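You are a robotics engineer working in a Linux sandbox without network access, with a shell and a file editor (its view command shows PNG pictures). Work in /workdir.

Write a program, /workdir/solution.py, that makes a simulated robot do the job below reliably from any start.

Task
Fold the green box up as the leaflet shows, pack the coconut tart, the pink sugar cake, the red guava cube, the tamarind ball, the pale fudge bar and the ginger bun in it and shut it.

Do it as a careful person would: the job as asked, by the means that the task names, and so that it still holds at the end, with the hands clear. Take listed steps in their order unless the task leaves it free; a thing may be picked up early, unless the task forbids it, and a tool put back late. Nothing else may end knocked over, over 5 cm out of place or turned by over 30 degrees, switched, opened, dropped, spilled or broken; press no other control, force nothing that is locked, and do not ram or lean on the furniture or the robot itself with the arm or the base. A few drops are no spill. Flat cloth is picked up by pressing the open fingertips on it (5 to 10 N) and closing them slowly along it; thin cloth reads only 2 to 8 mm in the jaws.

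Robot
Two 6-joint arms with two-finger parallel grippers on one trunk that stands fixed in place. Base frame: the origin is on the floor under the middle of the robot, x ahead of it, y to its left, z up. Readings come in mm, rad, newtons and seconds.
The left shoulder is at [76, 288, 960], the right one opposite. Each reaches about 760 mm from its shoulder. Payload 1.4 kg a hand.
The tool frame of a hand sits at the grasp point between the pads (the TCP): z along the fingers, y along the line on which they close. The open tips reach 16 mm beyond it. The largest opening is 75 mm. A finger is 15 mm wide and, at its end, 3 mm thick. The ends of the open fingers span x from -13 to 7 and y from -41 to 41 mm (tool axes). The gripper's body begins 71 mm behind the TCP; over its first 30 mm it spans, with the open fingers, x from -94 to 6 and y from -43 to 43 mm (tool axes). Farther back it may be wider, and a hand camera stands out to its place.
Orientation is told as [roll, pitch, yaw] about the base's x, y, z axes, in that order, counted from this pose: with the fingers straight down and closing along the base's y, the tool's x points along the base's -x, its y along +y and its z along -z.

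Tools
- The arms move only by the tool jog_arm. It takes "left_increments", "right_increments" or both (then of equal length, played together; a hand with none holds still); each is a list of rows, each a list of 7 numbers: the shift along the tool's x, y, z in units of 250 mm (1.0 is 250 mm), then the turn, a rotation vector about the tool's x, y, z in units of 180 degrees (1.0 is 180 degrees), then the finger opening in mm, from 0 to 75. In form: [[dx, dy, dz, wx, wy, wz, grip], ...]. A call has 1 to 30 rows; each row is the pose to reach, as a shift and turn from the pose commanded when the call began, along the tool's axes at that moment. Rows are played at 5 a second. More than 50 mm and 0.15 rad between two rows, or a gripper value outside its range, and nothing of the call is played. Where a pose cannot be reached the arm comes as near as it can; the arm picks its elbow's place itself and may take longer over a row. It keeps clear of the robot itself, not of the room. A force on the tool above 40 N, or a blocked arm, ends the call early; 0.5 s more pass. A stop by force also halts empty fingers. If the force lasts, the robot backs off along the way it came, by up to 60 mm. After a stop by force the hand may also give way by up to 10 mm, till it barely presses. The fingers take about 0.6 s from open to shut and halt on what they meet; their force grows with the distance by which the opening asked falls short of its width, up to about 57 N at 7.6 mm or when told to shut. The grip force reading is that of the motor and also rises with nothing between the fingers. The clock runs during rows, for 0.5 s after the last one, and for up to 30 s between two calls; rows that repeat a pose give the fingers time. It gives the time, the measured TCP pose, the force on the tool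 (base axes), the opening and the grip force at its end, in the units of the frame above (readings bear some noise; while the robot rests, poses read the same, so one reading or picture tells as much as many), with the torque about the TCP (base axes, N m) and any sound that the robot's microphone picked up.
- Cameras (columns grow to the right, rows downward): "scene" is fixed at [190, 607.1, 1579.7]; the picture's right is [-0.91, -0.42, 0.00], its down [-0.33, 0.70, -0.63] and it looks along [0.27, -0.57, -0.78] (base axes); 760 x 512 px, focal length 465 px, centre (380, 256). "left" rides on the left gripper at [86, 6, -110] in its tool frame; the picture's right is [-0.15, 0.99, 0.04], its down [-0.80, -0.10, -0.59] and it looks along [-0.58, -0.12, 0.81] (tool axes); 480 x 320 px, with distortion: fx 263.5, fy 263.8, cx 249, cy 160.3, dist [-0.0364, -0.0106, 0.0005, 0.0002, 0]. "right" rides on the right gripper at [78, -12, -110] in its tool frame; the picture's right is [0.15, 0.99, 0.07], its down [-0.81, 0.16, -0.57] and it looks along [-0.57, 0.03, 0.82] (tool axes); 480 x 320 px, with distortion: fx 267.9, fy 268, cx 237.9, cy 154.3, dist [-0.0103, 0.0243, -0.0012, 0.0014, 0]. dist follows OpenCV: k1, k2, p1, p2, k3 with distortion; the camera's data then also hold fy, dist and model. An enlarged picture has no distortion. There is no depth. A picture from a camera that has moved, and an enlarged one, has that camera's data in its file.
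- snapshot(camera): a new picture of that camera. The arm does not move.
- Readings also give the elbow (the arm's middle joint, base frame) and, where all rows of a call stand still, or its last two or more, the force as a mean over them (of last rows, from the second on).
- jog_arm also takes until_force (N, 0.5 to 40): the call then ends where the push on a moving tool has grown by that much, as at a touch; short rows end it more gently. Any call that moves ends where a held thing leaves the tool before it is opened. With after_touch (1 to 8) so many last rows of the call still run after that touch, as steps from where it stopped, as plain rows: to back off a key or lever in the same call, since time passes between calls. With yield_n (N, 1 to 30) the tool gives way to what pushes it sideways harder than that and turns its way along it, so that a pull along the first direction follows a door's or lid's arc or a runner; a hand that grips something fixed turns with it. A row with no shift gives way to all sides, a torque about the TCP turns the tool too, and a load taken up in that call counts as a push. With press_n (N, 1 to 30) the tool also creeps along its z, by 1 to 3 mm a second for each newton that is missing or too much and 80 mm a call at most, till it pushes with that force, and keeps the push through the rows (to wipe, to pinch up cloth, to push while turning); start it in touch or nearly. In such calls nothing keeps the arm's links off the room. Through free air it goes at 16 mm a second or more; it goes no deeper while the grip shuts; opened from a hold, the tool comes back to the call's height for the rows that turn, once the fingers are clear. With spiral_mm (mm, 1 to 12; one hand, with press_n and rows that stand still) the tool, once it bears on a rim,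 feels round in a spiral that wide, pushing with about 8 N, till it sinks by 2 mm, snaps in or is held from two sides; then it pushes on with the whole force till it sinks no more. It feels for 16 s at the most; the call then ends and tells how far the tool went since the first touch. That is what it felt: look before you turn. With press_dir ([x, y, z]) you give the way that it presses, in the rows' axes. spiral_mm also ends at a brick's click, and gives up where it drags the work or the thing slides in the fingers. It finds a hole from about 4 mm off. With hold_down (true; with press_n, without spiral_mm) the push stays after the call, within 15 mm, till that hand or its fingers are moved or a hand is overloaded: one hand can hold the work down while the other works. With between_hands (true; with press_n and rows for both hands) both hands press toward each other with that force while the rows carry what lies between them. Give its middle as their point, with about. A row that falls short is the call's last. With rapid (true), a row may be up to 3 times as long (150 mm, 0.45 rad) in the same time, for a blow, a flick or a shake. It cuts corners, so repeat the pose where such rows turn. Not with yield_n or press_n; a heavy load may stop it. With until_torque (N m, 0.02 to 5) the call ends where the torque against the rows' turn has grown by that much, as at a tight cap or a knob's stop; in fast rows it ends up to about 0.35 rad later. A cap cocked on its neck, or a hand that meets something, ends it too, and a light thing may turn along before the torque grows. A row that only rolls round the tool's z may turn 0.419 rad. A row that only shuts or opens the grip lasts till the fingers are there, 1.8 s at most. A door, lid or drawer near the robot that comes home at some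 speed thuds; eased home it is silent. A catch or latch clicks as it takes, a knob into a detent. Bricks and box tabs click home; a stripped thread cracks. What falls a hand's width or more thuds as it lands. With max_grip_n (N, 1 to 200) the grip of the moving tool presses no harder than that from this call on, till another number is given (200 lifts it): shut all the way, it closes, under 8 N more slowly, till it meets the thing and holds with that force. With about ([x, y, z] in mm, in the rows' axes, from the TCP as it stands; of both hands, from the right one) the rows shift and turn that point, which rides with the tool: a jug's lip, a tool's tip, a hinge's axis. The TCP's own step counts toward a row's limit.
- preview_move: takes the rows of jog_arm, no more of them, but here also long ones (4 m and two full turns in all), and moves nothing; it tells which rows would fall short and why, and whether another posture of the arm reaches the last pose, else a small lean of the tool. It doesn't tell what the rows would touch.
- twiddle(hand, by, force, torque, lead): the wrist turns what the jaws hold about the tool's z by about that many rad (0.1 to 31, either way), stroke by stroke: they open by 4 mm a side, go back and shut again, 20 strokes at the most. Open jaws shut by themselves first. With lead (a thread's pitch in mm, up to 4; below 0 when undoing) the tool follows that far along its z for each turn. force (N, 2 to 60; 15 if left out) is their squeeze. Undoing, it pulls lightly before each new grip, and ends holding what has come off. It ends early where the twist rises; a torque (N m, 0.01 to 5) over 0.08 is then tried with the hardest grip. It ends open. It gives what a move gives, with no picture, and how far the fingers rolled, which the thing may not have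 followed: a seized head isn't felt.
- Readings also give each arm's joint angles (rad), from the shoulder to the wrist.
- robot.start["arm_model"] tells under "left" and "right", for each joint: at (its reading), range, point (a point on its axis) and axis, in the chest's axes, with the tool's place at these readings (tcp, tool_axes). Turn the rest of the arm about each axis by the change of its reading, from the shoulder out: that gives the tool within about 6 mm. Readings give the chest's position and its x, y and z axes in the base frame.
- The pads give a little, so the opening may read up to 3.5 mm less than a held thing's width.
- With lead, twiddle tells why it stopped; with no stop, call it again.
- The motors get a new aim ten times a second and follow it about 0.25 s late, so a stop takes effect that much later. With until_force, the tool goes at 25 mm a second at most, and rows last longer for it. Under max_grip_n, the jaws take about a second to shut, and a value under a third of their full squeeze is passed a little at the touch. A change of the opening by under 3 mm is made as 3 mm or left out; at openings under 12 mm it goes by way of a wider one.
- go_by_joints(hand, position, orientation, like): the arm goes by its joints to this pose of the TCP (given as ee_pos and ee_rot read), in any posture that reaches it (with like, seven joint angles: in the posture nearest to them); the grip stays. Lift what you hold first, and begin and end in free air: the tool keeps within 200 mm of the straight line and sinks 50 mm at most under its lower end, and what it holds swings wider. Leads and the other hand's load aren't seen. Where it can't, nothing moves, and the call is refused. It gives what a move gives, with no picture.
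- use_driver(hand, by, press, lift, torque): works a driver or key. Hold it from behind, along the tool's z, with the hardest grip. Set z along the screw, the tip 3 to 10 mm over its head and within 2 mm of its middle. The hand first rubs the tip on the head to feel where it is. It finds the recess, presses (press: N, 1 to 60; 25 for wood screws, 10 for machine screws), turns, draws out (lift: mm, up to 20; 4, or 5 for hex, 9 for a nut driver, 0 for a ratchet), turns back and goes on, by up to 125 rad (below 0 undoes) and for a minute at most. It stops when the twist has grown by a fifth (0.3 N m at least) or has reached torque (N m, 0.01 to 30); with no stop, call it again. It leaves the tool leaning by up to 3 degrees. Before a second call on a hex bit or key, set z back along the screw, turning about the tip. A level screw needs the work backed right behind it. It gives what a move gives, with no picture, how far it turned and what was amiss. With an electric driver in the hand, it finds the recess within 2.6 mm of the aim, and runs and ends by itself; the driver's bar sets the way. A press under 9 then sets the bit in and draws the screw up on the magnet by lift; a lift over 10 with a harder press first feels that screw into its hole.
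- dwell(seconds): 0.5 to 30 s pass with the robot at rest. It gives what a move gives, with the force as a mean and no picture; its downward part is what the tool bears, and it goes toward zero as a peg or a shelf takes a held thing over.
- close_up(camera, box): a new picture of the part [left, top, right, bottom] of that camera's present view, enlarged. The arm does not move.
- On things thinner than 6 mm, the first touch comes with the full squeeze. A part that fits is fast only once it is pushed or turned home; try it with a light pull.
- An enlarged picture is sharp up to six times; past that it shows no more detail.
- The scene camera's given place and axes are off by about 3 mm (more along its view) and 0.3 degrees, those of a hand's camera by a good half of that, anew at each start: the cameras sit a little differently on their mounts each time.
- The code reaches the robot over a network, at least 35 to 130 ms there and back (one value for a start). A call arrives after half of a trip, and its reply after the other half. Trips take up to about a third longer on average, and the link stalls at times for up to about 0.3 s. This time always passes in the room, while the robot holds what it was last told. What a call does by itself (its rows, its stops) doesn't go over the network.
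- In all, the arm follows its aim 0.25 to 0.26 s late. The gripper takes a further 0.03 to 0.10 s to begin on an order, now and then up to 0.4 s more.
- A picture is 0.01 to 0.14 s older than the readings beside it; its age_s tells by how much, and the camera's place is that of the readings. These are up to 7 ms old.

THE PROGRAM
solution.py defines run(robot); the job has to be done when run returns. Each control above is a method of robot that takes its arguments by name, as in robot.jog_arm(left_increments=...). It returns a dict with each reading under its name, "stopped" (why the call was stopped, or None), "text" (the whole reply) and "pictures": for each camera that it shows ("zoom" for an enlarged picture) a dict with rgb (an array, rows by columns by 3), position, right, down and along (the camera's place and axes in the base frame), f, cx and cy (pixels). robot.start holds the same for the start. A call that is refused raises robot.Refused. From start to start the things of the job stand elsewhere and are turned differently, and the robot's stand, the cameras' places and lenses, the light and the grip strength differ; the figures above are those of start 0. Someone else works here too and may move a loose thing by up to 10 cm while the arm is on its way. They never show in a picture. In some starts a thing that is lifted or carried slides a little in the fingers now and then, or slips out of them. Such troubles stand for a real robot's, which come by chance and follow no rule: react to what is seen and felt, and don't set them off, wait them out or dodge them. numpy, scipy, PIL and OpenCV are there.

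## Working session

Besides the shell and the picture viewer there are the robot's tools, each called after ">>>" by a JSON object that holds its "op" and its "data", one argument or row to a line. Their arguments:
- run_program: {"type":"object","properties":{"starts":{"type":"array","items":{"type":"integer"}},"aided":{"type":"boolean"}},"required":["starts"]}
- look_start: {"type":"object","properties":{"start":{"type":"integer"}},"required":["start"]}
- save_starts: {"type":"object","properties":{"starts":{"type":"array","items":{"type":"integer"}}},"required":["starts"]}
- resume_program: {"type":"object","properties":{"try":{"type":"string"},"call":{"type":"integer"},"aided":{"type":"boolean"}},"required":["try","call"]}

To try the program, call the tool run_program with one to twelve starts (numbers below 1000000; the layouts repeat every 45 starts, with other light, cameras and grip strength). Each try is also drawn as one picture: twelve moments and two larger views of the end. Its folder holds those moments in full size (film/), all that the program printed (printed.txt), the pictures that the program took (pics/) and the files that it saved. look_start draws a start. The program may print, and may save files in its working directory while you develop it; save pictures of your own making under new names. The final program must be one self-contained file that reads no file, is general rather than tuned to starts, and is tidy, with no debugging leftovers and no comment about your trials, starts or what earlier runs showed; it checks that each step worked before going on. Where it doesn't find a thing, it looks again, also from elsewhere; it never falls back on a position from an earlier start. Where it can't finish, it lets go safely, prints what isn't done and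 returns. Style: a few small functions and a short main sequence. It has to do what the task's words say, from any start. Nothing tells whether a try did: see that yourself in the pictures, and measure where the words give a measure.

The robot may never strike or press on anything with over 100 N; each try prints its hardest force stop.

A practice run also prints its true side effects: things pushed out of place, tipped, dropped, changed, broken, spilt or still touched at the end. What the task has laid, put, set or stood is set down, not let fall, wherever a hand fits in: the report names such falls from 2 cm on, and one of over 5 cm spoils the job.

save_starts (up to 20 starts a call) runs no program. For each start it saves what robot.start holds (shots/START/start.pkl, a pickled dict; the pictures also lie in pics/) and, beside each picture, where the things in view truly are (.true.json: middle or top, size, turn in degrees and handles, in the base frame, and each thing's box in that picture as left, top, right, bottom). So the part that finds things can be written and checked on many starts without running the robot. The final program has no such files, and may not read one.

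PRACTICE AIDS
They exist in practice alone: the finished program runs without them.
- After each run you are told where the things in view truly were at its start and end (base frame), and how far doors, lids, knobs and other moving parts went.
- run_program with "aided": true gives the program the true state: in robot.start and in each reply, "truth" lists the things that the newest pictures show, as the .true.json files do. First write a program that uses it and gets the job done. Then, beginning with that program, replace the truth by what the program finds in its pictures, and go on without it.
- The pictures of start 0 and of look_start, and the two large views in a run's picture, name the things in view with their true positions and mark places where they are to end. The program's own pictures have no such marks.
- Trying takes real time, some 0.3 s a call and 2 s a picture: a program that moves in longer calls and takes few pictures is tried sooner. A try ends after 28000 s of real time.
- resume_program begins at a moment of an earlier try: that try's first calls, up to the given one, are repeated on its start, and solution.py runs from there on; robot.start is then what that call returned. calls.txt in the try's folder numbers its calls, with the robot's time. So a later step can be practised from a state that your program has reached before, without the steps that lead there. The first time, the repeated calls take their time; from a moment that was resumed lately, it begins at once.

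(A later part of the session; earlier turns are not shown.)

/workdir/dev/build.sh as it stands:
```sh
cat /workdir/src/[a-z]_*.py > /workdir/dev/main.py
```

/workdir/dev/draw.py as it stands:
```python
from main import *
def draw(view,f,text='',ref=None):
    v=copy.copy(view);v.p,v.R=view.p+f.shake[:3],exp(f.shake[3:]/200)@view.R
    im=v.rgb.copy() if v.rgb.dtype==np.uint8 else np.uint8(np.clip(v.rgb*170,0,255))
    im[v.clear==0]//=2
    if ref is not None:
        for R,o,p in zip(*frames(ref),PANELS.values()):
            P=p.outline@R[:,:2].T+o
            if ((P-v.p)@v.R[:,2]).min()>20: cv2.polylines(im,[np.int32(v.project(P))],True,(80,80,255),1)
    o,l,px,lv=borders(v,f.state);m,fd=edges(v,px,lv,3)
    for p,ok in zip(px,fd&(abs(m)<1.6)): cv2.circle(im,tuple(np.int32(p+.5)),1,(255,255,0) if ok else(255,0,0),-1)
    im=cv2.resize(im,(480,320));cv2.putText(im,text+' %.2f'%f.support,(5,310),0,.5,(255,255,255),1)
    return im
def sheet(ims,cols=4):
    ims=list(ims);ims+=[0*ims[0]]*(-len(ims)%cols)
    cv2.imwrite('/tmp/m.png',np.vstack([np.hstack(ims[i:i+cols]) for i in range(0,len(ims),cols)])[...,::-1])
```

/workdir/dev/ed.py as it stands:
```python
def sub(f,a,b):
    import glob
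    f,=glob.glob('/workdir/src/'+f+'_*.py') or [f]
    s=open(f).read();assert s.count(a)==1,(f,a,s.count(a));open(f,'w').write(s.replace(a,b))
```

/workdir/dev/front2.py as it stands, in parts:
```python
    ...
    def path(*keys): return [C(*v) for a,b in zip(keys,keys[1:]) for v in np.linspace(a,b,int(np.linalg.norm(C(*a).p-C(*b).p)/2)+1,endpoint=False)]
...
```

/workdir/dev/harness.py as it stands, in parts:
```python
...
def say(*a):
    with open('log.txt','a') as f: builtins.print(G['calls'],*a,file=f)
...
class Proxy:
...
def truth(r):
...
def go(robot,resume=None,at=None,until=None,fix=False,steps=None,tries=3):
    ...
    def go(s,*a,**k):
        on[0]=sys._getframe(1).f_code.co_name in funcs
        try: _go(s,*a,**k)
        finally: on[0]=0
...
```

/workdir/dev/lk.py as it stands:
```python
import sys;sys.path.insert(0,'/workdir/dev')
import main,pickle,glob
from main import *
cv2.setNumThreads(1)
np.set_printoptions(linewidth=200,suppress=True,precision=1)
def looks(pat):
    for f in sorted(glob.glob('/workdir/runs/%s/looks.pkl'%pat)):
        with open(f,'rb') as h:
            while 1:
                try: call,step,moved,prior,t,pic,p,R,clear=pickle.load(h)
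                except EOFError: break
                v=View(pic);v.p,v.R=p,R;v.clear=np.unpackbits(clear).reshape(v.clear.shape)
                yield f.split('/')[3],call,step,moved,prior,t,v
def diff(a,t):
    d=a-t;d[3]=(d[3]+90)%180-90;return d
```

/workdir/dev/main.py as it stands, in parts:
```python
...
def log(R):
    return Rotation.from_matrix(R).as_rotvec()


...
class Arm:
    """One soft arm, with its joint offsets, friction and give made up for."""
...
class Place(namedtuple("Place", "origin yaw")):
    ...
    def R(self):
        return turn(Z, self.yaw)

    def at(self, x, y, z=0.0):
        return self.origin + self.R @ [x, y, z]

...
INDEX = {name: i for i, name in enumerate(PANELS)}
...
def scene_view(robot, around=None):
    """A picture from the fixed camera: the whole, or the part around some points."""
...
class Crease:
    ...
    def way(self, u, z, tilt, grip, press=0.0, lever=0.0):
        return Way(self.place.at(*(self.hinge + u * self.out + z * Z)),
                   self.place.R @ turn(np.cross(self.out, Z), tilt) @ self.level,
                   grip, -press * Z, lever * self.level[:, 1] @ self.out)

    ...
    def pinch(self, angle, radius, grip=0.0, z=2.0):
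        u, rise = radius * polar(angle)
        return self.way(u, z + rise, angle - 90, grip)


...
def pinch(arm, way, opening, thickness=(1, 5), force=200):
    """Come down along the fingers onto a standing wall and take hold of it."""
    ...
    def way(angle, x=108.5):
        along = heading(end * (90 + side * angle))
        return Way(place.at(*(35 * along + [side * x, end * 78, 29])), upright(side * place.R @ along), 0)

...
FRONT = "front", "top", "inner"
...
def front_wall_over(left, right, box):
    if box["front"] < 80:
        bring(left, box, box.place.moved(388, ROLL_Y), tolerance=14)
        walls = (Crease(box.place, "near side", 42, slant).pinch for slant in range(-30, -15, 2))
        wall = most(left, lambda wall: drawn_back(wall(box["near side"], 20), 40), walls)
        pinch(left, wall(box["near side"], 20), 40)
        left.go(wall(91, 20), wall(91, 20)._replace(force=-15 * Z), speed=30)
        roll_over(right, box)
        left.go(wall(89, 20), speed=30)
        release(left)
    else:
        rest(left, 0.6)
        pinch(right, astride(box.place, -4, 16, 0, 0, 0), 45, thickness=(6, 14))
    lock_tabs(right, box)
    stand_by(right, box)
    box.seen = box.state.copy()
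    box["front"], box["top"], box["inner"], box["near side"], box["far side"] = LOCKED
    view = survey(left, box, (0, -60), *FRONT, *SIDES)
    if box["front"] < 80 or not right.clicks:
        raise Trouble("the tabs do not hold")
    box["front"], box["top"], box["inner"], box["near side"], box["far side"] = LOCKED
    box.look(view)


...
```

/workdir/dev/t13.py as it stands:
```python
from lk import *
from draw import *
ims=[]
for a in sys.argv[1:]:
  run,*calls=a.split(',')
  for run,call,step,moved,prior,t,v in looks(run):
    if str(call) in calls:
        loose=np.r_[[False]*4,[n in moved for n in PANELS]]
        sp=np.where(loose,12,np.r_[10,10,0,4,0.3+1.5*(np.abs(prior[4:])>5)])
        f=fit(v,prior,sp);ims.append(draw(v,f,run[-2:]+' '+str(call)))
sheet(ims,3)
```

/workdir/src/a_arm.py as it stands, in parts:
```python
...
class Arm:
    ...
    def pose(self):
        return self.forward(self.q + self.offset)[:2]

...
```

```bash
cd /workdir/dev; python3 t13.py 131_start13,815,838 131_start2,943 131_start9,987 131_start15,630,638 131_start16,166,176 131_start0,920; for s in 0 9 11; do sed -n '/STEP shut/,$p' ../runs/131_start$s/log.txt | cut -c1-100 | sed -n '4,14p' | cut -d' ' -f1,3-10,15-; done
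```

```text
825 l 110 95 139 r -109 94 132 a nan 25 69 74 95 d -2 4 0
828 l 98 91 142 r -93 89 134 a 47 24 96 93 95 d -6 3 -1
831 l 96 56 139 r -89 58 129 a nan 28 107 94 95 d -6 3 -2
834 l 97 29 126 r -79 29 119 a nan 31 116 95 95 d -10 -2 -2
837 l 95 9 109 r -79 8 100 a nan 42 85 96 97 d -8 -1 -2
840 l 95 -8 90 r -80 -7 78 a nan 50 65 96 99 d -8 -1 -2
843 l 93 -13 76 r -82 -5 69 a nan 54 64 95 102 d -6 -0 -2
846 l 98 -17 61 r -38 -6 55 a nan nan nan nan nan d -30 -2 1
849 l 97 -21 55 r -38 -7 51 a nan nan nan nan nan d -30 -2 1
852 l 95 -20 47 r -39 -6 41 a nan nan nan nan nan d -30 -2 1
857 [415. 169.  68.] err [ 6.1 -7.9 (34, 45), 'lid': (39, 26), 'near ba
873 l 112 94 139 r -112 91 130 a nan 26 66 71 97 d -3 5 -0
876 l 96 91 142 r -98 86 131 a 47 25 96 93 97 d -3 3 -2
879 l 96 54 137 r -91 54 128 a nan 27 105 95 97 d -6 5 -1
882 l 95 25 124 r -82 28 117 a nan 30 116 96 97 d -7 3 -1
885 l 96 8 110 r -80 10 100 a nan 38 68 96 98 d -9 -0 -2
888 l 94 -9 89 r -81 -7 77 a nan 46 66 96 100 d -7 -1 -2
891 l 93 -15 77 r -82 -8 66 a nan 53 65 96 100 d -6 -2 -1
894 l 93 -14 57 r -50 -11 61 a nan nan nan nan nan d -24 0 1
897 l 90 -19 52 r -46 -11 52 a nan nan nan nan nan d -24 0 1
900 l 92 -23 46 r -39 -9 47 a nan nan nan nan nan d -24 0 1
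905 [409. 180.  69.] err [2.1 0.7 0.4] 47), 'lid': (31, 26), 'near wing'
787 l 109 98 139 r -113 93 129 a nan 26 71 74 97 d -1 -1 -1
790 l 98 91 139 r -94 88 131 a 48 26 97 94 97 d -5 -2 -1
793 l 97 60 137 r -94 61 127 a nan 30 100 94 97 d -4 -3 -2
796 l 97 31 127 r -94 33 117 a nan 33 101 94 97 d -2 -3 -3
799 l 96 9 110 r -91 13 100 a nan 44 107 95 97 d -2 -3 -3
802 l 94 -9 90 r -84 -9 77 a nan 53 114 96 97 d -5 -1 -2
805 l 93 -13 75 r -85 -10 65 a nan 61 113 96 97 d -6 0 -2
808 l 94 -17 61 r -82 -14 59 a nan 61 85 93 97 d -6 3 -2
811 l 93 -18 57 r -83 -14 54 a nan 62 85 93 nan d -5 2 -2
814 l 93 -22 51 r -81 -14 42 a nan nan 86 92 nan d -5 2 -2
819 [405. 173.  68.] err [ 3.3 -3.3 0.86 {'back': (49, 50), 'lid': (35, 34), 'near wi
```

View /tmp/m.png

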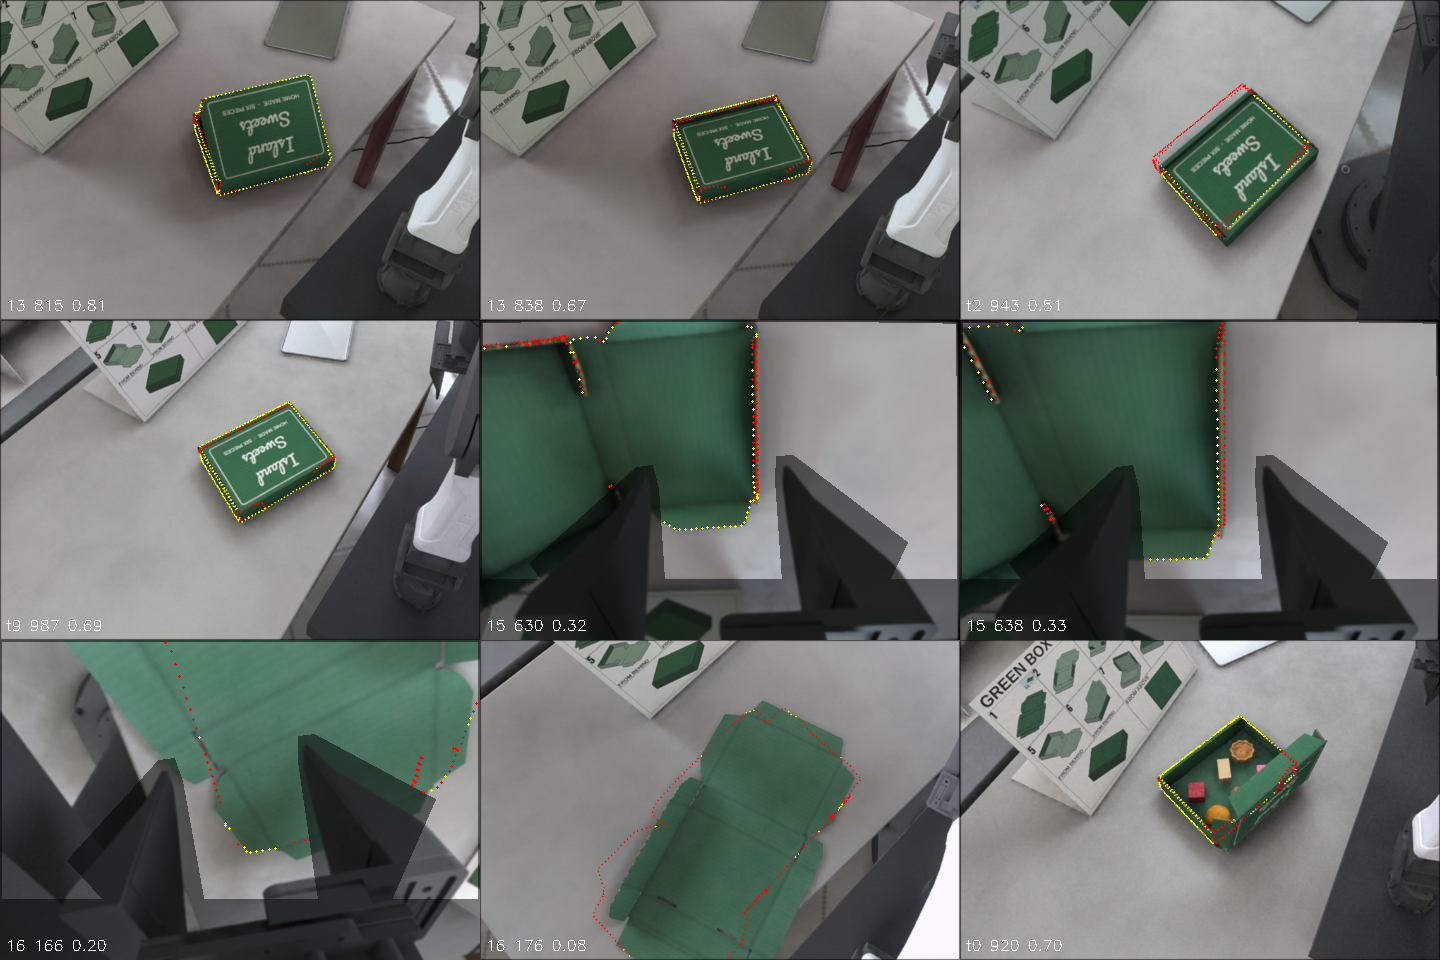

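```bash
cd /workdir; sed -n '/STEP front_wall_up/,$p' runs/131_start12/log.txt | cut -c1-190 | head -12; sed -n '4,20p' runs/131_start16/log.txt | cut -c1-170; grep -h " stop " runs/131_start*/log.txt | cut -c1-130; ls runs/131_start12/film; grep -n "^3[6-9][0-9] " runs/131_start12/calls.txt | awk '{printf "%s:%s ",$1,$2}' | sed 's/[0-9]*:\([0-9]*:\)/\1/g'
```

```text
306 STEP front_wall_up t 677.1 real 807
310   pinch w 2.1 e [ 2. -2.  2.] f [0. 0. 0.]
322   follow w 0.0 e [-3. -0.  1.] f [1. 3. 1.]
331 look [386. 243.  -0.] err [-0.1  2.4  0.8] sup 0.81 {'front': (34, 35)} 
331 STEP front_wall_over t 722.4 real 871
335   pinch w 2.1 e [-1.  0. -0.] f [0. 0. 0.]
358   follow w 40.5 e [ 0. -4. -4.] f [ 0.  5. -7.]
396 look [385. 168.   0.] err [-23.7 271.7  10. ] sup 0.00 {'base': (0, 42), 'front': (90, 79), 'top': (81, 3), 'inner': (98, 122), 'back': (0, -29), 'near side': (90, 90)} the box does not 
396 !! front_wall_over: the box does not look as it should
405 look [385. 168.   0.] err [ 31.7 615.5  31. ] sup 0.00 {'base': (0, 18), 'front': (90, 72), 'top': (81, -1), 'inner': (98, 122), 'back': (0, -20), 'near side': (90, 89), 'far side': (90,
405 !! overview: the box does not look as it should
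407 look [385. 168.   0.] err [ 31.9 616.9  31. ] sup 0.00 {'base': (0, 19), 'front': (90, 72), 'top': (81, -1), 'inner': (98, 122), 'back': (0, -21), 'near side': (90, 89), 'far side': (90,
80 STEP sides_up t 184.1 real 168
82 look [407. 203. 195.] err [ 2.4  2.4 -0.1] sup 0.80 {'near side': (2, 0), 'far side': (-1, 0)} 
85 look [408. 202. 195.] err [4.1 1.2 0.2] sup 0.70 {'near side': (0, 0)} 
95 look [410. 200. 195.] err [ 4.3 -1.7 -0.2] sup 0.76 {'near side': (5, 5)} 
106 look [412. 201. 195.] err [ 4.1 -1.  -0.2] sup 0.75 {'near side': (7, 6)} 
115 look [414. 201. 195.] err [ 4.2 -0.6 -0. ] sup 0.73 {'near side': (10, 10)} 
126 look [416. 201. 195.] err [ 4.1 -2.1  0.1] sup 0.74 {'near side': (14, 12)} 
135 look [416. 202. 195.] err [ 5.  -0.8 -0.7] sup 0.75 {'near side': (16, 14)} 
147 look [418. 202. 195.] err [ 5.7 -2.1 -0.5] sup 0.74 {'near side': (18, 16)} 
152   catch w 2.2 e [-2. -1.  6.] f [0. 0. 0.]
154 stop go stopped in row 16 (left hand): the held thing left the tool; the commanded pose is now the measured 
166 look [382. 280.   0.] err [  37.6 -105.7  -18. ] sup 0.34 {} the box does not look as it should
166 !! sides_up: the box does not look as it should
176 look [382. 280.   0.] err [  37.6 -105.7  -18. ] sup 0.29 {} the box does not look as it should
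176 !! overview: the box does not look as it should
178 look [382. 280.   0.] err [  37.6 -105.7  -18. ] sup 0.32 {'near side': (80, 47)} the box does not look as it should
178 !! survey: the box does not look as it should
325 stop go stopped in row 26 (right hand): the force on the tool passed its limit at 44 N (the readings are fro
756 stop go stopped in row 8 (right hand): the held thing left the tool; the commanded pose is now the measured 
340 stop go stopped in row 13 (right hand): the force on the tool passed its limit at 40 N (the readings are fro
370 stop go stopped in row 30 (right hand): the force on the tool passed its limit at 63 N (the readings are fro
154 stop go stopped in row 16 (left hand): the held thing left the tool; the commanded pose is now the measured 
443 stop go stopped in row 9 (left hand): the force on the tool passed its limit at 48 N (the readings are from 
406 stop go stopped in row 13 (right hand): the force on the tool passed its limit at 40 N (the readings are fro
469 stop go stopped in row 6 (left hand): the force on the tool passed its limit at 40 N (the readings are from 
459 stop go stopped in row 6 (left hand): the held thing left the tool; the commanded pose is now the measured o
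00_0s.png
01_29s.png
02_75s.png
03_115s.png
04_171s.png
05_246s.png
06_316s.png
07_443s.png
08_608s.png
09_750s.png
10_852s.png
11_877s.png
360:765.2 361:770.7 362:772.1 363:773.5 364:775.2 365:779.0 366:781.0 367:782.4 368:783.4 369:784.5 370:786.1 371:789.7 372:791.9 373:793.3 374:794.4 375:795.4 376:796.4 377:798.1 378:802.1 379:804.5 380:805.9 381:806.9 382:808.0 383:809.6 384:813.2 385:814.9 386:816.3 387:817.9 388:822.0 389:823.8 390:825.1 391:826.6 392:828.0 393:829.5 394:832.6 395:837.9 396:838.0 397:841.5 398:842.4 399:843.8 
```

```bash
cd /workdir; python3 -c "
import cv2
a=cv2.imread('runs/131_start12/film.png');cv2.imwrite('/tmp/m.png',a[400:])"; grep -h "follow w 4\|follow w 3" runs/13[01]_start*/log.txt | cut -d' ' -f4- | tr '\n' ';'; head -3 runs/131_start12/log.txt; for s in 0 11 15 18; do grep -B2 -A1 " stop .*right.*force" runs/131_start$s/log.txt | cut -c1-60| tr '\n' ';'; echo; done
```

```text
follow w 38.7 e [ 0. -2. -7.] f [-0.  5. -6.];follow w 41.4 e [-0. -6. -8.] f [ 1.  3. -6.];follow w 38.6 e [-0. -3. -9.] f [ 0.  3. -6.];follow w 39.5 e [ 2. -4. -7.] f [-0.  5. -7.];follow w 39.7 e [ 0.  0. -5.] f [ 0.  2. -6.];follow w 39.6 e [-1. -4. -6.] f [ 1.  7. -6.];follow w 39.5 e [ 1. -4. -6.] f [ 0.  4. -6.];follow w 40.5 e [ 0. -4. -4.] f [ 0.  5. -7.];follow w 41.1 e [-3. -6. -9.] f [ 2.  6. -7.];follow w 39.4 e [-1. -4. -8.] f [ 0.  6. -7.];follow w 41.0 e [-2. -5. -6.] f [ 1.  5. -9.];follow w 39.4 e [-1. -4. -8.] f [ 0.  5. -6.];follow w 39.5 e [-1. -5. -7.] f [ 1.  3. -7.];follow w 38.7 e [ 0. -5. -9.] f [ 0.  4. -6.];follow w 40.3 e [ 1. -2. -6.] f [-0.  4. -5.];follow w 39.7 e [-1. -2. -8.] f [ 1.  4. -8.];0 STEP get_bearings t 0.0 real 0
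42 cal right [  7.   8.  -6. -46.  37. -81.] [-14.9   2.3  -2.8] frame [-2.6 -4.1  0. ]
80 cal left [-19.  -3.  15. -45. -39.  13.] [-11.7  -2.2  -2.6] frame [-2.6 -4.1  0. ]
302   pinch w 2.0 e [1. 1. 0.] f [0. 0. 0.];324   follow w 39.6 e [-1. -4. -6.] f [ 1.  7. -6.];325 stop go stopped in row 26 (right hand): the force on the;337 heard  click, click;
311   pinch w 1.9 e [2. 1. 1.] f [0. 0. 0.];333   follow w 39.5 e [ 1. -4. -6.] f [ 0.  4. -6.];340 stop go stopped in row 13 (right hand): the force on the;345 heard  click, click;
346   pinch w 2.1 e [1. 1. 0.] f [0. 0. 0.];369   follow w 39.4 e [-1. -4. -8.] f [ 0.  6. -7.];370 stop go stopped in row 30 (right hand): the force on the;391 heard  click, click;
377   pinch w 2.0 e [3. 1. 2.] f [0. 0. 0.];399   follow w 39.4 e [-1. -4. -8.] f [ 0.  5. -6.];406 stop go stopped in row 13 (right hand): the force on the;416 heard  click, click;
```

View /tmp/m.png

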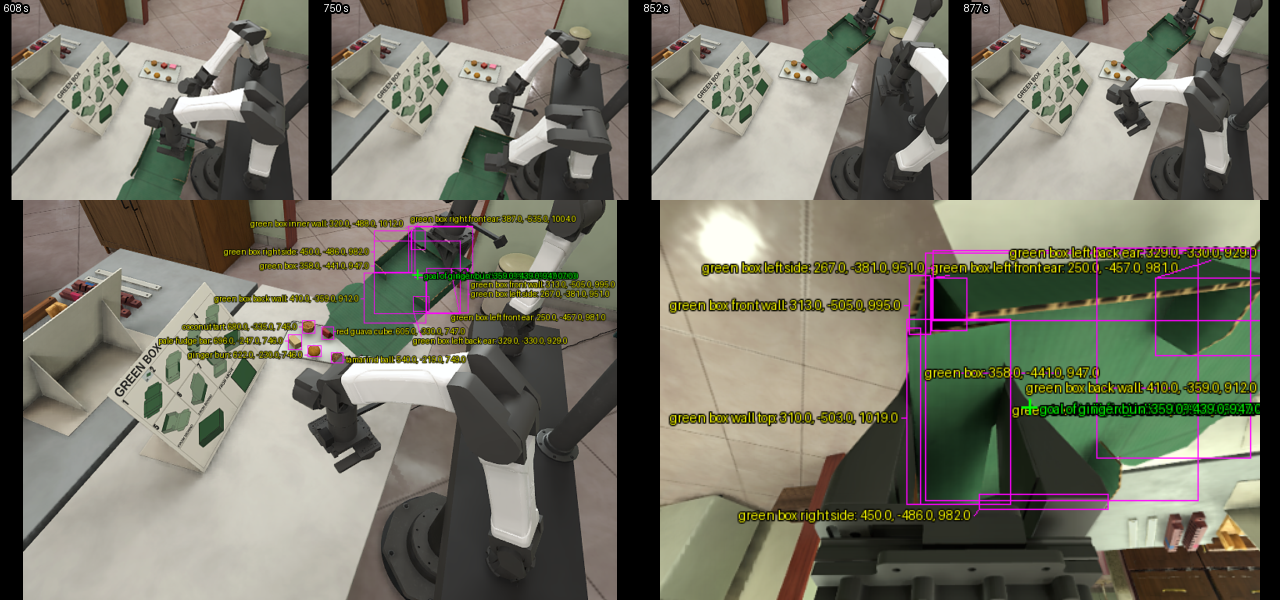

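```bash
cd /workdir; cat >> dev/harness.py <<'P'

def spy_roll(rows=6,funcs=('roll_over',)):
    I=lambda v:' '.join('%.0f'%x for x in v);_play=Arm.play;n=[0]
    def play(s,path,options,others=None):
        fr=[sys._getframe(k).f_code.co_name for k in (2,3)]
        if s.name!='right' or not set(fr)&set(funcs): return _play(s,path,options,others)
        for i in range(0,len(path),rows):
            _play(s,path[i:i+rows],options);n[0]+=1
            if fr[0]=='follow' and n[0]%3: continue
            t=truth(s.robot.snapshot(camera='right'));P=s.box.place
            say('~',I(P.R.T@(s.pose()[0]+s.width/2*s.pose()[1][:,1]-P.origin)+[0,81.5,0]),'w%.0f'%s.width,'f',I((P.R.T@s.way.force)[1:]),'a',I(t[4+INDEX[k]] for k in FRONT+('near front ear','near side','base')),'d',I(t[:2]-P.origin[:2]))
    Arm.play=play
P
cat > solution.py <<'P'
import sys
sys.path.insert(0,'/workdir/dev')
import harness,main
harness.spy_roll()
def run(robot): harness.go(robot,'front_wall_over',steps=[main.front_wall_over],fix=False,tries=1)
P
```

```text
(no output)
```

>>> {"op": "resume_program", "data": {
  "try": "131_start12",
  "call": 331,
  "aided": true
}}

```text
start 12: the program ran to its end; ended at 884 s after 108 calls; force stops 0; side effects: sweet box front is still touched; sweet box roll is still touched; sweet box inner is still touched; picture: runs/132_start12/film.png
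truly, at the start (base frame, mm): green box middle [471.0, 58.0, 732.0], turned 26.0 degrees; coconut tart middle [680.0, -335.0, 745.0], turned -158.0 degrees; green box inside top [471.0, 59.0, 734.0], turned 26.0 degrees; pink sugar cake middle [545.0, -337.0, 746.0], turned -179.0 degrees; red guava cube middle [605.0, -330.0, 747.0], turned -29.0 degrees; tamarind ball middle [540.0, -219.0, 749.0], turned 141.0 degrees; pale fudge bar middle [696.0, -247.0, 746.0], turned 143.0 degrees; ginger bun middle [622.0, -230.0, 746.0], turned -31.0 degrees; green box left side middle [356.0, 1.0, 732.0], turned to 0.0 degrees (shut 90.0, open 0.0); green box left back ear middle [311.0, 93.0, 732.0], turned to 0.0 degrees (shut 90.0, open 0.0); green box left front ear middle [403.0, -93.0, 732.0], turned to 0.0 degrees (shut 90.0, open 0.0); green box left lid wing middle [275.0, 189.0, 732.0], turned to 0.0 degrees (shut 90.0, open 0.0); green box back wall middle [426.0, 150.0, 732.0], turned to -0.0 degrees (shut 90.0, open 0.0); green box front wall middle [517.0, -35.0, 732.0], turned to -0.0 degrees (shut 90.0, open 0.0); green box lid middle [383.0, 238.0, 732.0], turned to -0.0 degrees (shut 90.0, open 0.0); green box wall top middle [528.0, -57.0, 732.0], turned to -0.0 degrees (shut 90.0, open 0.0)
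truly, at the end (base frame, mm): green box middle [363.0, -438.0, 954.0], turned -29.0 degrees; coconut tart middle [680.0, -335.0, 745.0], turned -158.0 degrees; green box inside top [364.0, -436.0, 955.0], turned -29.0 degrees; red guava cube middle [605.0, -330.0, 747.0], turned -29.0 degrees; tamarind ball middle [540.0, -219.0, 749.0], turned 141.0 degrees; pale fudge bar middle [696.0, -247.0, 746.0], turned 143.0 degrees; ginger bun middle [622.0, -230.0, 746.0], turned -31.0 degrees; green box left front ear middle [254.0, -458.0, 982.0], turned to 88.5 degrees (shut 90.0, open 0.0); green box inner wall middle [325.0, -487.0, 1012.0], turned to 123.7 degrees (shut 90.0, open 0.0); green box front wall middle [319.0, -504.0, 996.0], turned to 74.7 degrees (shut 90.0, open 0.0); green box wall top middle [315.0, -502.0, 1020.0], turned to -1.7 degrees (shut 90.0, open 0.0); green box left side middle [271.0, -380.0, 958.0], turned to 89.6 degrees (shut 90.0, open 0.0); green box left back ear middle [332.0, -327.0, 942.0], turned to 87.8 degrees (shut 90.0, open 0.0); green box right side middle [455.0, -483.0, 990.0], turned to 89.6 degrees (shut 90.0, open 0.0); green box back wall middle [415.0, -353.0, 927.0], turned to -1.4 degrees (shut 90.0, open 0.0); green box right back ear middle [474.0, -406.0, 966.0], turned to 88.0 degrees (shut 90.0, open 0.0)
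truly, parts that move: green box left side turns from 90 (shut) to 0 (open) degrees: 0 at the start, 0 to 137.1 on the way, 89.6 at the end; green box left back ear turns from 90 (shut) to 0 (open) degrees: 0 at the start, -4 to 149 on the way, 87.8 at the end; green box left front ear turns from 90 (shut) to 0 (open) degrees: 0 at the start, -3.8 to 149.7 on the way, 88.5 at the end; green box left lid wing turns from 90 (shut) to 0 (open) degrees: 0 at the start, 0 to 0 on the way, 0 at the end; green box back wall turns from 90 (shut) to 0 (open) degrees: -0 at the start, -1.4 to 13 on the way, -1.4 at the end; green box front wall turns from 90 (shut) to 0 (open) degrees: -0 at the start, -1.6 to 90.7 on the way, 74.7 at the end; green box lid turns from 90 (shut) to 0 (open) degrees: -0 at the start, -1.4 to 4.3 on the way, 1.9 at the end; green box wall top turns from 90 (shut) to 0 (open) degrees: -0 at the start, -1.7 to 75.1 on the way, -1.7 at the end
FAILED front_wall_over
```

```bash
cd /workdir; cut -c1-110 runs/132_start12/log.txt | head -40
```

```text
0 /workdir/runs/131_start12/front_wall_over.pkl 2.199999999999875
331 resumed 0.014000000000000012
331 STEP front_wall_over t 722.5 real 0
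335   pinch w 2.1 e [-0.  0. -1.] f [0. 0. 0.]
338 ~ -72 -103 58 w20 f 0 0 a 35 1 1 89 92 2 d 3 -2
340 ~ -67 -84 43 w20 f 0 0 a 35 1 1 89 92 2 d 3 -2
359   follow w 40.5 e [ 2. -7. -4.] f [ 1.  3. -6.]
361 ~ -62 29 40 w41 f 0 -8 a 90 71 33 90 92 2 d 3 -1
363 ~ -63 29 17 w41 f 0 -10 a 89 72 68 90 92 2 d 3 -1
365 ~ -63 29 15 w40 f 0 -13 a 89 73 68 90 92 2 d 3 -1
367 ~ -62 28 13 w40 f 0 -16 a 89 73 68 90 92 2 d 3 -1
369 ~ -63 28 11 w40 f 0 -17 a 89 74 69 90 92 2 d 3 -1
371 ~ -63 28 11 w40 f 0 -17 a 89 74 69 90 92 2 d 3 -1
373 ~ -63 27 7 w37 f 0 -16 a 89 74 74 90 92 2 d 3 -2
375 ~ -64 20 3 w28 f 0 -13 a 89 75 86 90 92 2 d 3 -2
377 ~ -61 12 4 w15 f 0 -4 a 89 72 100 90 92 2 d 3 -2
379 ~ -61 12 5 w14 f 0 -3 a 89 72 101 90 92 2 d 3 -2
416 look [385. 168.   0.] err [-25.7 274.7  10. ] sup 0.00 {'base': (0, 48), 'front': (90, 82), 'top': (81, 5)
416 !! front_wall_over: the box does not look as it should
425 look [385. 168.   0.] err [ 27.8 609.2  29. ] sup 0.00 {'base': (0, 14), 'front': (90, 76), 'top': (81, -1
425 !! overview: the box does not look as it should
427 look [385. 168.   0.] err [ 28.  610.5  29. ] sup 0.00 {'base': (0, 15), 'front': (90, 76), 'top': (81, -1
427 !! survey: the box does not look as it should
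431 look [385. 168.   0.] err [ 26.4 612.2  29. ] sup 0.00 {'base': (0, 17), 'front': (90, 76), 'top': (81, -1
431 !! overview: the box does not look as it should
433 look [385. 168.   0.] err [ 26.4 612.2  29. ] sup 0.00 {'base': (0, 17), 'front': (90, 75), 'top': (81, -1
433 !! survey: the box does not look as it should
437 look [385. 168.   0.] err [ 26.4 613.2  29. ] sup 0.00 {'base': (0, 17), 'front': (90, 75), 'top': (81, -2
437 !! overview: the box does not look as it should
439 look [385. 168.   0.] err [ 26.4 613.2  29. ] sup 0.00 {'base': (0, 17), 'front': (90, 75), 'top': (81, -2
439 !! survey: the box does not look as it should
```

```bash
cd /workdir/dev; python3 - <<'P'
from ed import sub
sub('e','''        pinch(left, wall(box["near side"], 20), 40)
        left.go(wall(91, 20), wall(91, 20)._replace(force=-15 * Z), speed=30)
''','''        pinch(left, wall(box["near side"], 20), 40, force=30)
        left.go(wall(88, 20), wall(88, 20)._replace(force=-15 * Z), speed=30)
''')
sub('/workdir/dev/harness.py',"""'d',I(t[:2]-P.origin[:2]))
    Arm.play=play
def peek""","""'d',I(t[:2]-P.origin[:2]) )
    Arm.play=play
def peek""")
sub('/workdir/dev/harness.py',"""'base')),'d',I(t[:2]-P.origin[:2]))""","""'base')),'d',I(t[:2]-P.origin[:2]),'L',I(np.degrees(log(s.other.pose()[1]@s.other.way.R.T))))""")
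P
sh build.sh; cat > ../solution.py <<'P'
import sys
sys.path.insert(0,'/workdir/dev')
import harness,main
harness.spy_roll()
main.find_again=lambda *a:False
def run(robot): harness.go(robot,'front_wall_over',steps=[main.front_wall_over],fix=False,tries=1)
P
```

```text
(no output)
```

>>> {"op": "resume_program", "data": {
  "try": "131_start12",
  "call": 331,
  "aided": true
}}

```text
start 12: the program ran to its end; ended at 852 s after 87 calls; force stops 0; side effects: sweet box front is still touched; sweet box roll is still touched; sweet box inner is still touched; sweet box does not stay where it was left; picture: runs/133_start12/film.png
truly, at the start (base frame, mm): green box middle [471.0, 58.0, 732.0], turned 26.0 degrees; coconut tart middle [680.0, -335.0, 745.0], turned -158.0 degrees; green box inside top [471.0, 59.0, 734.0], turned 26.0 degrees; pink sugar cake middle [545.0, -337.0, 746.0], turned -179.0 degrees; red guava cube middle [605.0, -330.0, 747.0], turned -29.0 degrees; tamarind ball middle [540.0, -219.0, 749.0], turned 141.0 degrees; pale fudge bar middle [696.0, -247.0, 746.0], turned 143.0 degrees; ginger bun middle [622.0, -230.0, 746.0], turned -31.0 degrees; green box left side middle [356.0, 1.0, 732.0], turned to 0.0 degrees (shut 90.0, open 0.0); green box left back ear middle [311.0, 93.0, 732.0], turned to 0.0 degrees (shut 90.0, open 0.0); green box left front ear middle [403.0, -93.0, 732.0], turned to 0.0 degrees (shut 90.0, open 0.0); green box left lid wing middle [275.0, 189.0, 732.0], turned to 0.0 degrees (shut 90.0, open 0.0); green box back wall middle [426.0, 150.0, 732.0], turned to -0.0 degrees (shut 90.0, open 0.0); green box front wall middle [517.0, -35.0, 732.0], turned to -0.0 degrees (shut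 90.0, open 0.0); green box lid middle [383.0, 238.0, 732.0], turned to -0.0 degrees (shut 90.0, open 0.0); green box wall top middle [528.0, -57.0, 732.0], turned to -0.0 degrees (shut 90.0, open 0.0)
truly, at the end (base frame, mm): green box middle [382.0, -336.0, 964.0], turned -12.0 degrees; coconut tart middle [680.0, -335.0, 745.0], turned -158.0 degrees; green box inside top [382.0, -334.0, 965.0], turned -12.0 degrees; tamarind ball middle [540.0, -219.0, 749.0], turned 141.0 degrees; pale fudge bar middle [696.0, -247.0, 746.0], turned 143.0 degrees; ginger bun middle [622.0, -230.0, 746.0], turned -31.0 degrees; green box left front ear middle [284.0, -390.0, 987.0], turned to 88.6 degrees (shut 90.0, open 0.0); green box inner wall middle [360.0, -396.0, 1018.0], turned to 123.6 degrees (shut 90.0, open 0.0); green box front wall middle [359.0, -414.0, 1001.0], turned to 77.2 degrees (shut 90.0, open 0.0); green box wall top middle [355.0, -413.0, 1026.0], turned to -0.8 degrees (shut 90.0, open 0.0); green box left side middle [277.0, -310.0, 967.0], turned to 89.3 degrees (shut 90.0, open 0.0); green box right front ear middle [438.0, -423.0, 1013.0], turned to 88.6 degrees (shut 90.0, open 0.0); green box left back ear middle [319.0, -239.0, 956.0], turned to 87.8 degrees (shut 90.0, open 0.0); green box right side middle [483.0, -353.0, 1002.0], turned to 89.3 degrees (shut 90.0, open 0.0); green box back wall middle [406.0, -238.0, 943.0], turned to -1.5 degrees (shut 90.0, open 0.0); green box right back ear middle [478.0, -273.0, 982.0], turned to 88.0 degrees (shut 90.0, open 0.0)
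truly, parts that move: green box left side turns from 90 (shut) to 0 (open) degrees: 0 at the start, 0 to 92.2 on the way, 89.3 at the end; green box left back ear turns from 90 (shut) to 0 (open) degrees: 0 at the start, 0 to 88.2 on the way, 87.8 at the end; green box left front ear turns from 90 (shut) to 0 (open) degrees: 0 at the start, 0 to 90.1 on the way, 88.6 at the end; green box left lid wing turns from 90 (shut) to 0 (open) degrees: 0 at the start, 0 to 0 on the way, 0 at the end; green box back wall turns from 90 (shut) to 0 (open) degrees: -0 at the start, -1.5 to 8.2 on the way, -1.5 at the end; green box front wall turns from 90 (shut) to 0 (open) degrees: -0 at the start, -0 to 90.7 on the way, 77.2 at the end; green box lid turns from 90 (shut) to 0 (open) degrees: -0 at the start, -1.5 to 1.9 on the way, 1.9 at the end; green box wall top turns from 90 (shut) to 0 (open) degrees: -0 at the start, -0.8 to 75.7 on the way, -0.8 at the end
FAILED front_wall_over
```

```bash
cd /workdir; cut -c1-110 runs/133_start12/log.txt | tail -n +4 | head -20
```

```text
336   pinch w 2.3 e [ 1. -0.  1.] f [0. 0. 0.]
339 ~ -71 -100 59 w20 f 0 0 a 35 1 1 89 92 6 d 3 -3 L 0 1 -0
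341 ~ -65 -81 43 w20 f 0 0 a 35 1 1 89 92 6 d 3 -3 L 0 1 -0
359   follow w 40.5 e [ 4. -6. -4.] f [-1.  4. -6.]
361 ~ -59 29 48 w41 f 1 -7 a 90 71 23 90 92 5 d 3 -2 L 0 1 -0
363 ~ -61 33 24 w41 f 0 -9 a 89 73 66 90 92 5 d 3 -2 L 0 1 0
365 ~ -61 30 17 w40 f 0 -12 a 89 73 68 90 92 5 d 3 -2 L 0 1 0
367 ~ -61 30 14 w40 f 0 -15 a 89 74 68 90 92 5 d 3 -2 L 0 1 0
369 ~ -61 30 13 w40 f 0 -17 a 89 74 68 90 92 5 d 3 -2 L 0 1 0
371 ~ -61 30 13 w40 f 0 -17 a 89 74 68 90 92 5 d 3 -2 L 0 1 0
373 ~ -61 29 7 w37 f 0 -16 a 89 75 73 90 92 5 d 3 -2 L 0 1 0
375 ~ -61 21 3 w27 f 0 -13 a 88 76 84 90 92 5 d 3 -2 L 0 1 -0
377 ~ -61 13 6 w16 f 0 -4 a 89 74 97 90 92 5 d 3 -2 L 0 1 -0
379 ~ -60 14 6 w15 f 0 -3 a 89 73 98 90 92 5 d 3 -2 L 0 1 -0
413 look [385. 168.   0.] err [-23.3 273.7   9. ] sup 0.00 {'base': (0, 47), 'front': (90, 82), 'top': (81, 4)
413 !! front_wall_over: the box does not look as it should
```

```bash
cd /workdir; f=$(grep -l "click" $(grep -l " tip .* a 8[89] [789][0-9] " runs/*/log.txt) | tail -2); for x in $f; do echo $x; grep -A14 "follow w [34]" $x | cut -c1-70; done; cd dev; python3 - <<'P'
from ed import sub
sub('e','''        pinch(left, wall(box["near side"], 20), 40, force=30)
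        left.go(wall(88, 20), wall(88, 20)._replace(force=-15 * Z), speed=30)
''','''        pinch(left, wall(box["near side"], 20), 40)
        left.go(wall(91, 20), wall(91, 20)._replace(force=-15 * Z), speed=30)
''')
P
sh build.sh; ls ../runs/132_start12/pics | grep png | sed -n '6,22p' | tr '\n' ' '; cat pm.py
```

```text
runs/116_start3/log.txt
392   follow w 39.6 e [-1. -4. -8.] f [ 1.  5. -6.]
394 tip -66 -68 28 f 0 0 -7 w 39.8 a 91 89 11 0 d 4 -1
396 tip -65 -70 6 f 0 0 -12 w 39.8 a 91 98 40 0 d 3 -1
398 tip -67 -71 4 f 0 0 -17 w 39.6 a 91 98 41 0 d 3 -1
400 tip -66 -71 -1 f 0 0 -16 w 36.6 a 91 98 49 0 d 3 -1
403 tip -64 -72 1 f 0 0 -12 w 25.1 a 88 88 71 0 d 3 -1
404 tip -64 -72 1 f 0 0 -12 w 25.1 a 88 88 71 0 d 3 -1
406 tip -63 -76 3 f 0 0 -3 w 16.6 a 89 76 94 0 d 3 -1
408 tip -107 43 22 f 0 0 0 w 2.1 a 89 74 96 0 d -0 -1
412 tip -66 -4 5 f 0 0 0 w 10.8 a 90 70 108 0 d -1 71
414 tip -67 -60 14 f 0 0 0 w 10.8 a 90 70 108 4 d -2 19
416 tip -69 -70 1 f 0 0 -8 w 8.5 a 90 71 109 0 d -2 11
418 tip -68 -79 5 f 0 0 0 w 12.4 a 90 76 103 0 d -3 1
425 tip -67 -79 23 f 0 0 0 w 8.5 a 90 76 104 0 d -3 0
426 heard  click, click
414_right.png 416_right.png 418_right.png 420_right.png 422_right.png 424_right.png 426_right.png 428_right.png 467_left.png 475_scene.png 476_zoom.png 478_left.png 481_scene.png 482_zoom.png 484_left.png 487_scene.png 488_zoom.png # pm.py RUN_startS cols width n1 n2 ...
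import sys,glob,cv2,numpy as np
cols,w=int(sys.argv[2]),int(sys.argv[3]);ims=[]
for n in sys.argv[4:]:
    f=glob.glob(f'/workdir/runs/{sys.argv[1]}/pics/{int(n):03d}_*.png')[0]
    im=cv2.resize((255*(cv2.imread(f)/255.)**.7).astype(np.uint8),(w,w*2//3),interpolation=cv2.INTER_AREA);cv2.putText(im,n,(3,14),0,.5,(0,0,255),1);ims.append(im)
while len(ims)%cols: ims.append(ims[0]*0)
cv2.imwrite('/tmp/m.png',np.vstack([np.hstack(ims[i:i+cols]) for i in range(0,len(ims),cols)]))
```

```bash
cd /workdir; cat > solution.py <<'P'
import sys
sys.path.insert(0,'/workdir/dev')
import harness,main
from harness import *
main.find_again=lambda *a:False
def spy(L,R,box):
    _go=Arm.go
    def go(s,*a,**k):
        _go(s,*a,**k)
        if sys._getframe(1).f_code.co_name in('roll_over','lock_tabs','front_wall_over'):
            P=box.place;t=truth(s.robot.snapshot(camera='right'));scene_view(s.robot,np.array([P.at(x,y,z) for x in(-120,120) for y in(-100,-30) for z in(0,60)]))
            u=truth(s.robot.last);t=np.where(np.isnan(t),u,t);I=lambda v:' '.join('%.1f'%x for x in v)
            say('~',(P.R.T@(R.pose()[0]-P.origin)+[0,81.5,0]).round(),R.width,'a',I(t[4+INDEX[k]] for k in FRONT+('near front ear','far front ear','near side','far side','base')))
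    Arm.go=go
def run(robot): harness.go(robot,'front_wall_over',steps=[spy,main.front_wall_over],fix=False,tries=1)
P
```

```text
(no output)
```

>>> {"op": "resume_program", "data": {
  "try": "131_start12",
  "call": 331,
  "aided": true
}}

```text
start 12: the program ran to its end; ended at 856 s after 130 calls; force stops 0; side effects: sweet box front is still touched; sweet box roll is still touched; sweet box inner is still touched; sweet box does not stay where it was left; picture: runs/134_start12/film.png
truly, at the start (base frame, mm): green box middle [471.0, 58.0, 732.0], turned 26.0 degrees; coconut tart middle [680.0, -335.0, 745.0], turned -158.0 degrees; green box inside top [471.0, 59.0, 734.0], turned 26.0 degrees; pink sugar cake middle [545.0, -337.0, 746.0], turned -179.0 degrees; red guava cube middle [605.0, -330.0, 747.0], turned -29.0 degrees; tamarind ball middle [540.0, -219.0, 749.0], turned 141.0 degrees; pale fudge bar middle [696.0, -247.0, 746.0], turned 143.0 degrees; ginger bun middle [622.0, -230.0, 746.0], turned -31.0 degrees; green box left side middle [356.0, 1.0, 732.0], turned to 0.0 degrees (shut 90.0, open 0.0); green box left back ear middle [311.0, 93.0, 732.0], turned to 0.0 degrees (shut 90.0, open 0.0); green box left front ear middle [403.0, -93.0, 732.0], turned to 0.0 degrees (shut 90.0, open 0.0); green box left lid wing middle [275.0, 189.0, 732.0], turned to 0.0 degrees (shut 90.0, open 0.0); green box back wall middle [426.0, 150.0, 732.0], turned to -0.0 degrees (shut 90.0, open 0.0); green box front wall middle [517.0, -35.0, 732.0], turned to -0.0 degrees (shut 90.0, open 0.0); green box lid middle [383.0, 238.0, 732.0], turned to -0.0 degrees (shut 90.0, open 0.0); green box wall top middle [528.0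, -57.0, 732.0], turned to -0.0 degrees (shut 90.0, open 0.0)
truly, at the end (base frame, mm): green box middle [387.0, -338.0, 961.0], turned -12.0 degrees; coconut tart middle [680.0, -335.0, 745.0], turned -158.0 degrees; green box inside top [388.0, -336.0, 962.0], turned -12.0 degrees; tamarind ball middle [540.0, -219.0, 749.0], turned 141.0 degrees; pale fudge bar middle [696.0, -247.0, 746.0], turned 143.0 degrees; ginger bun middle [622.0, -230.0, 746.0], turned -31.0 degrees; green box left front ear middle [289.0, -391.0, 986.0], turned to 88.6 degrees (shut 90.0, open 0.0); green box inner wall middle [365.0, -397.0, 1017.0], turned to 123.5 degrees (shut 90.0, open 0.0); green box front wall middle [365.0, -415.0, 1000.0], turned to 76.6 degrees (shut 90.0, open 0.0); green box wall top middle [360.0, -414.0, 1024.0], turned to -0.9 degrees (shut 90.0, open 0.0); green box left side middle [282.0, -310.0, 965.0], turned to 89.3 degrees (shut 90.0, open 0.0); green box right front ear middle [443.0, -423.0, 1012.0], turned to 88.6 degrees (shut 90.0, open 0.0); green box left back ear middle [324.0, -240.0, 952.0], turned to 87.8 degrees (shut 90.0, open 0.0); green box right side middle [488.0, -354.0, 999.0], turned to 89.3 degrees (shut 90.0, open 0.0); green box back wall middle [412.0, -240.0, 939.0], turned to -1.6 degrees (shut 90.0, open 0.0); green box right back ear middle [483.0, -274.0, 979.0], turned to 88.0 degrees (shut 90.0, open 0.0)
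truly, parts that move: green box left side turns from 90 (shut) to 0 (open) degrees: 0 at the start, 0 to 92.1 on the way, 89.3 at the end; green box left back ear turns from 90 (shut) to 0 (open) degrees: 0 at the start, 0 to 88.2 on the way, 87.8 at the end; green box left front ear turns from 90 (shut) to 0 (open) degrees: 0 at the start, 0 to 90.1 on the way, 88.6 at the end; green box left lid wing turns from 90 (shut) to 0 (open) degrees: 0 at the start, 0 to 0 on the way, 0 at the end; green box back wall turns from 90 (shut) to 0 (open) degrees: -0 at the start, -1.6 to 0.5 on the way, -1.6 at the end; green box front wall turns from 90 (shut) to 0 (open) degrees: -0 at the start, -0 to 90.7 on the way, 76.6 at the end; green box lid turns from 90 (shut) to 0 (open) degrees: -0 at the start, -1.5 to 1.7 on the way, 1.7 at the end; green box wall top turns from 90 (shut) to 0 (open) degrees: -0 at the start, -0.9 to 74 on the way, -0.9 at the end
FAILED front_wall_over
```

```bash
cd /workdir; cut -c1-110 runs/134_start12/log.txt | tail -n +4 | head -24
```

```text
331 STEP front_wall_over t 722.5 real 0
336   pinch w 2.1 e [ 1. -0. -0.] f [0. 0. 0.]
340 ~ [ -42. -202.  174.] 0.0 a 34.8 1.4 nan 88.8 nan 92.1 nan 3.0
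361   follow w 40.5 e [ 3. -6. -6.] f [-0.  3. -7.]
366 ~ [-61.  12.   4.] 40.9 a 89.1 72.8 66.3 89.6 90.3 92.0 nan 2.0
370 ~ [-60.   5.   4.] 16.1 a 88.9 74.0 96.5 89.6 89.5 92.0 nan 2.0
374 ~ [-63.   5.   5.] 15.6 a 88.9 73.6 97.3 89.5 89.5 89.8 nan 1.0
380 ~ [-64.  10.   1.] 8.5 a 90.4 69.6 110.5 89.8 89.8 88.2 nan 0.0
384 ~ [-67.   4.   5.] 9.9 a 89.9 69.3 109.8 89.8 89.6 88.1 nan 0.0
393 ~ [-66.   4.  26.] 8.5 a 90.0 69.0 111.1 89.6 nan 88.1 nan 1.0
397 ~ [-67.  -7.   0.] 9.2 a 90.5 70.1 110.0 89.9 89.9 88.2 nan 0.0
401 ~ [-68.  -3.   3.] 12.0 a 89.7 68.2 108.7 89.6 89.6 88.0 nan 0.0
407 ~ [-65.   3.  26.] 8.5 a 90.1 68.3 111.8 89.6 89.6 88.1 nan 1.0
411 ~ [-67.  -8.  -2.] 9.0 a 90.5 70.0 110.2 89.9 89.9 88.2 nan 0.0
415 ~ [-67.  -1.   3.] 12.0 a 89.7 68.7 108.1 89.6 89.6 88.1 nan 0.0
421 ~ [-63.   2.  24.] 8.5 a 90.0 68.7 111.4 89.6 89.6 88.1 nan 1.0
425 ~ [-67.  -9.  -1.] 9.2 a 90.5 68.9 111.2 89.9 89.9 88.1 nan 0.0
429 ~ [-67.  -4.   3.] 11.7 a 89.8 67.9 109.3 89.6 89.6 88.0 nan 0.0
435 ~ [-65.   3.  26.] 8.5 a 90.1 68.0 112.1 89.6 89.6 88.1 nan 1.0
439 ~ [-67. -10.  -6.] 8.5 a 90.5 69.0 111.2 89.9 89.9 88.1 nan 0.0
443 ~ [-65.   0.   5.] 8.5 a 90.3 67.1 112.9 89.8 89.8 88.0 nan 0.0
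447 ~ [-66.   4.  13.] 10.6 a 89.9 66.6 111.3 89.8 89.6 87.9 nan 1.0
451 ~ [-65.   5.  17.] 45.1 a 79.9 47.9 77.9 88.5 88.8 87.5 nan 0.0
456 look [385. 168.   0.] err [-26.3 272.7   9. ] sup 0.00 {'base': (0, 47), 'front': (90, 82), 'top': (81, 5)
```

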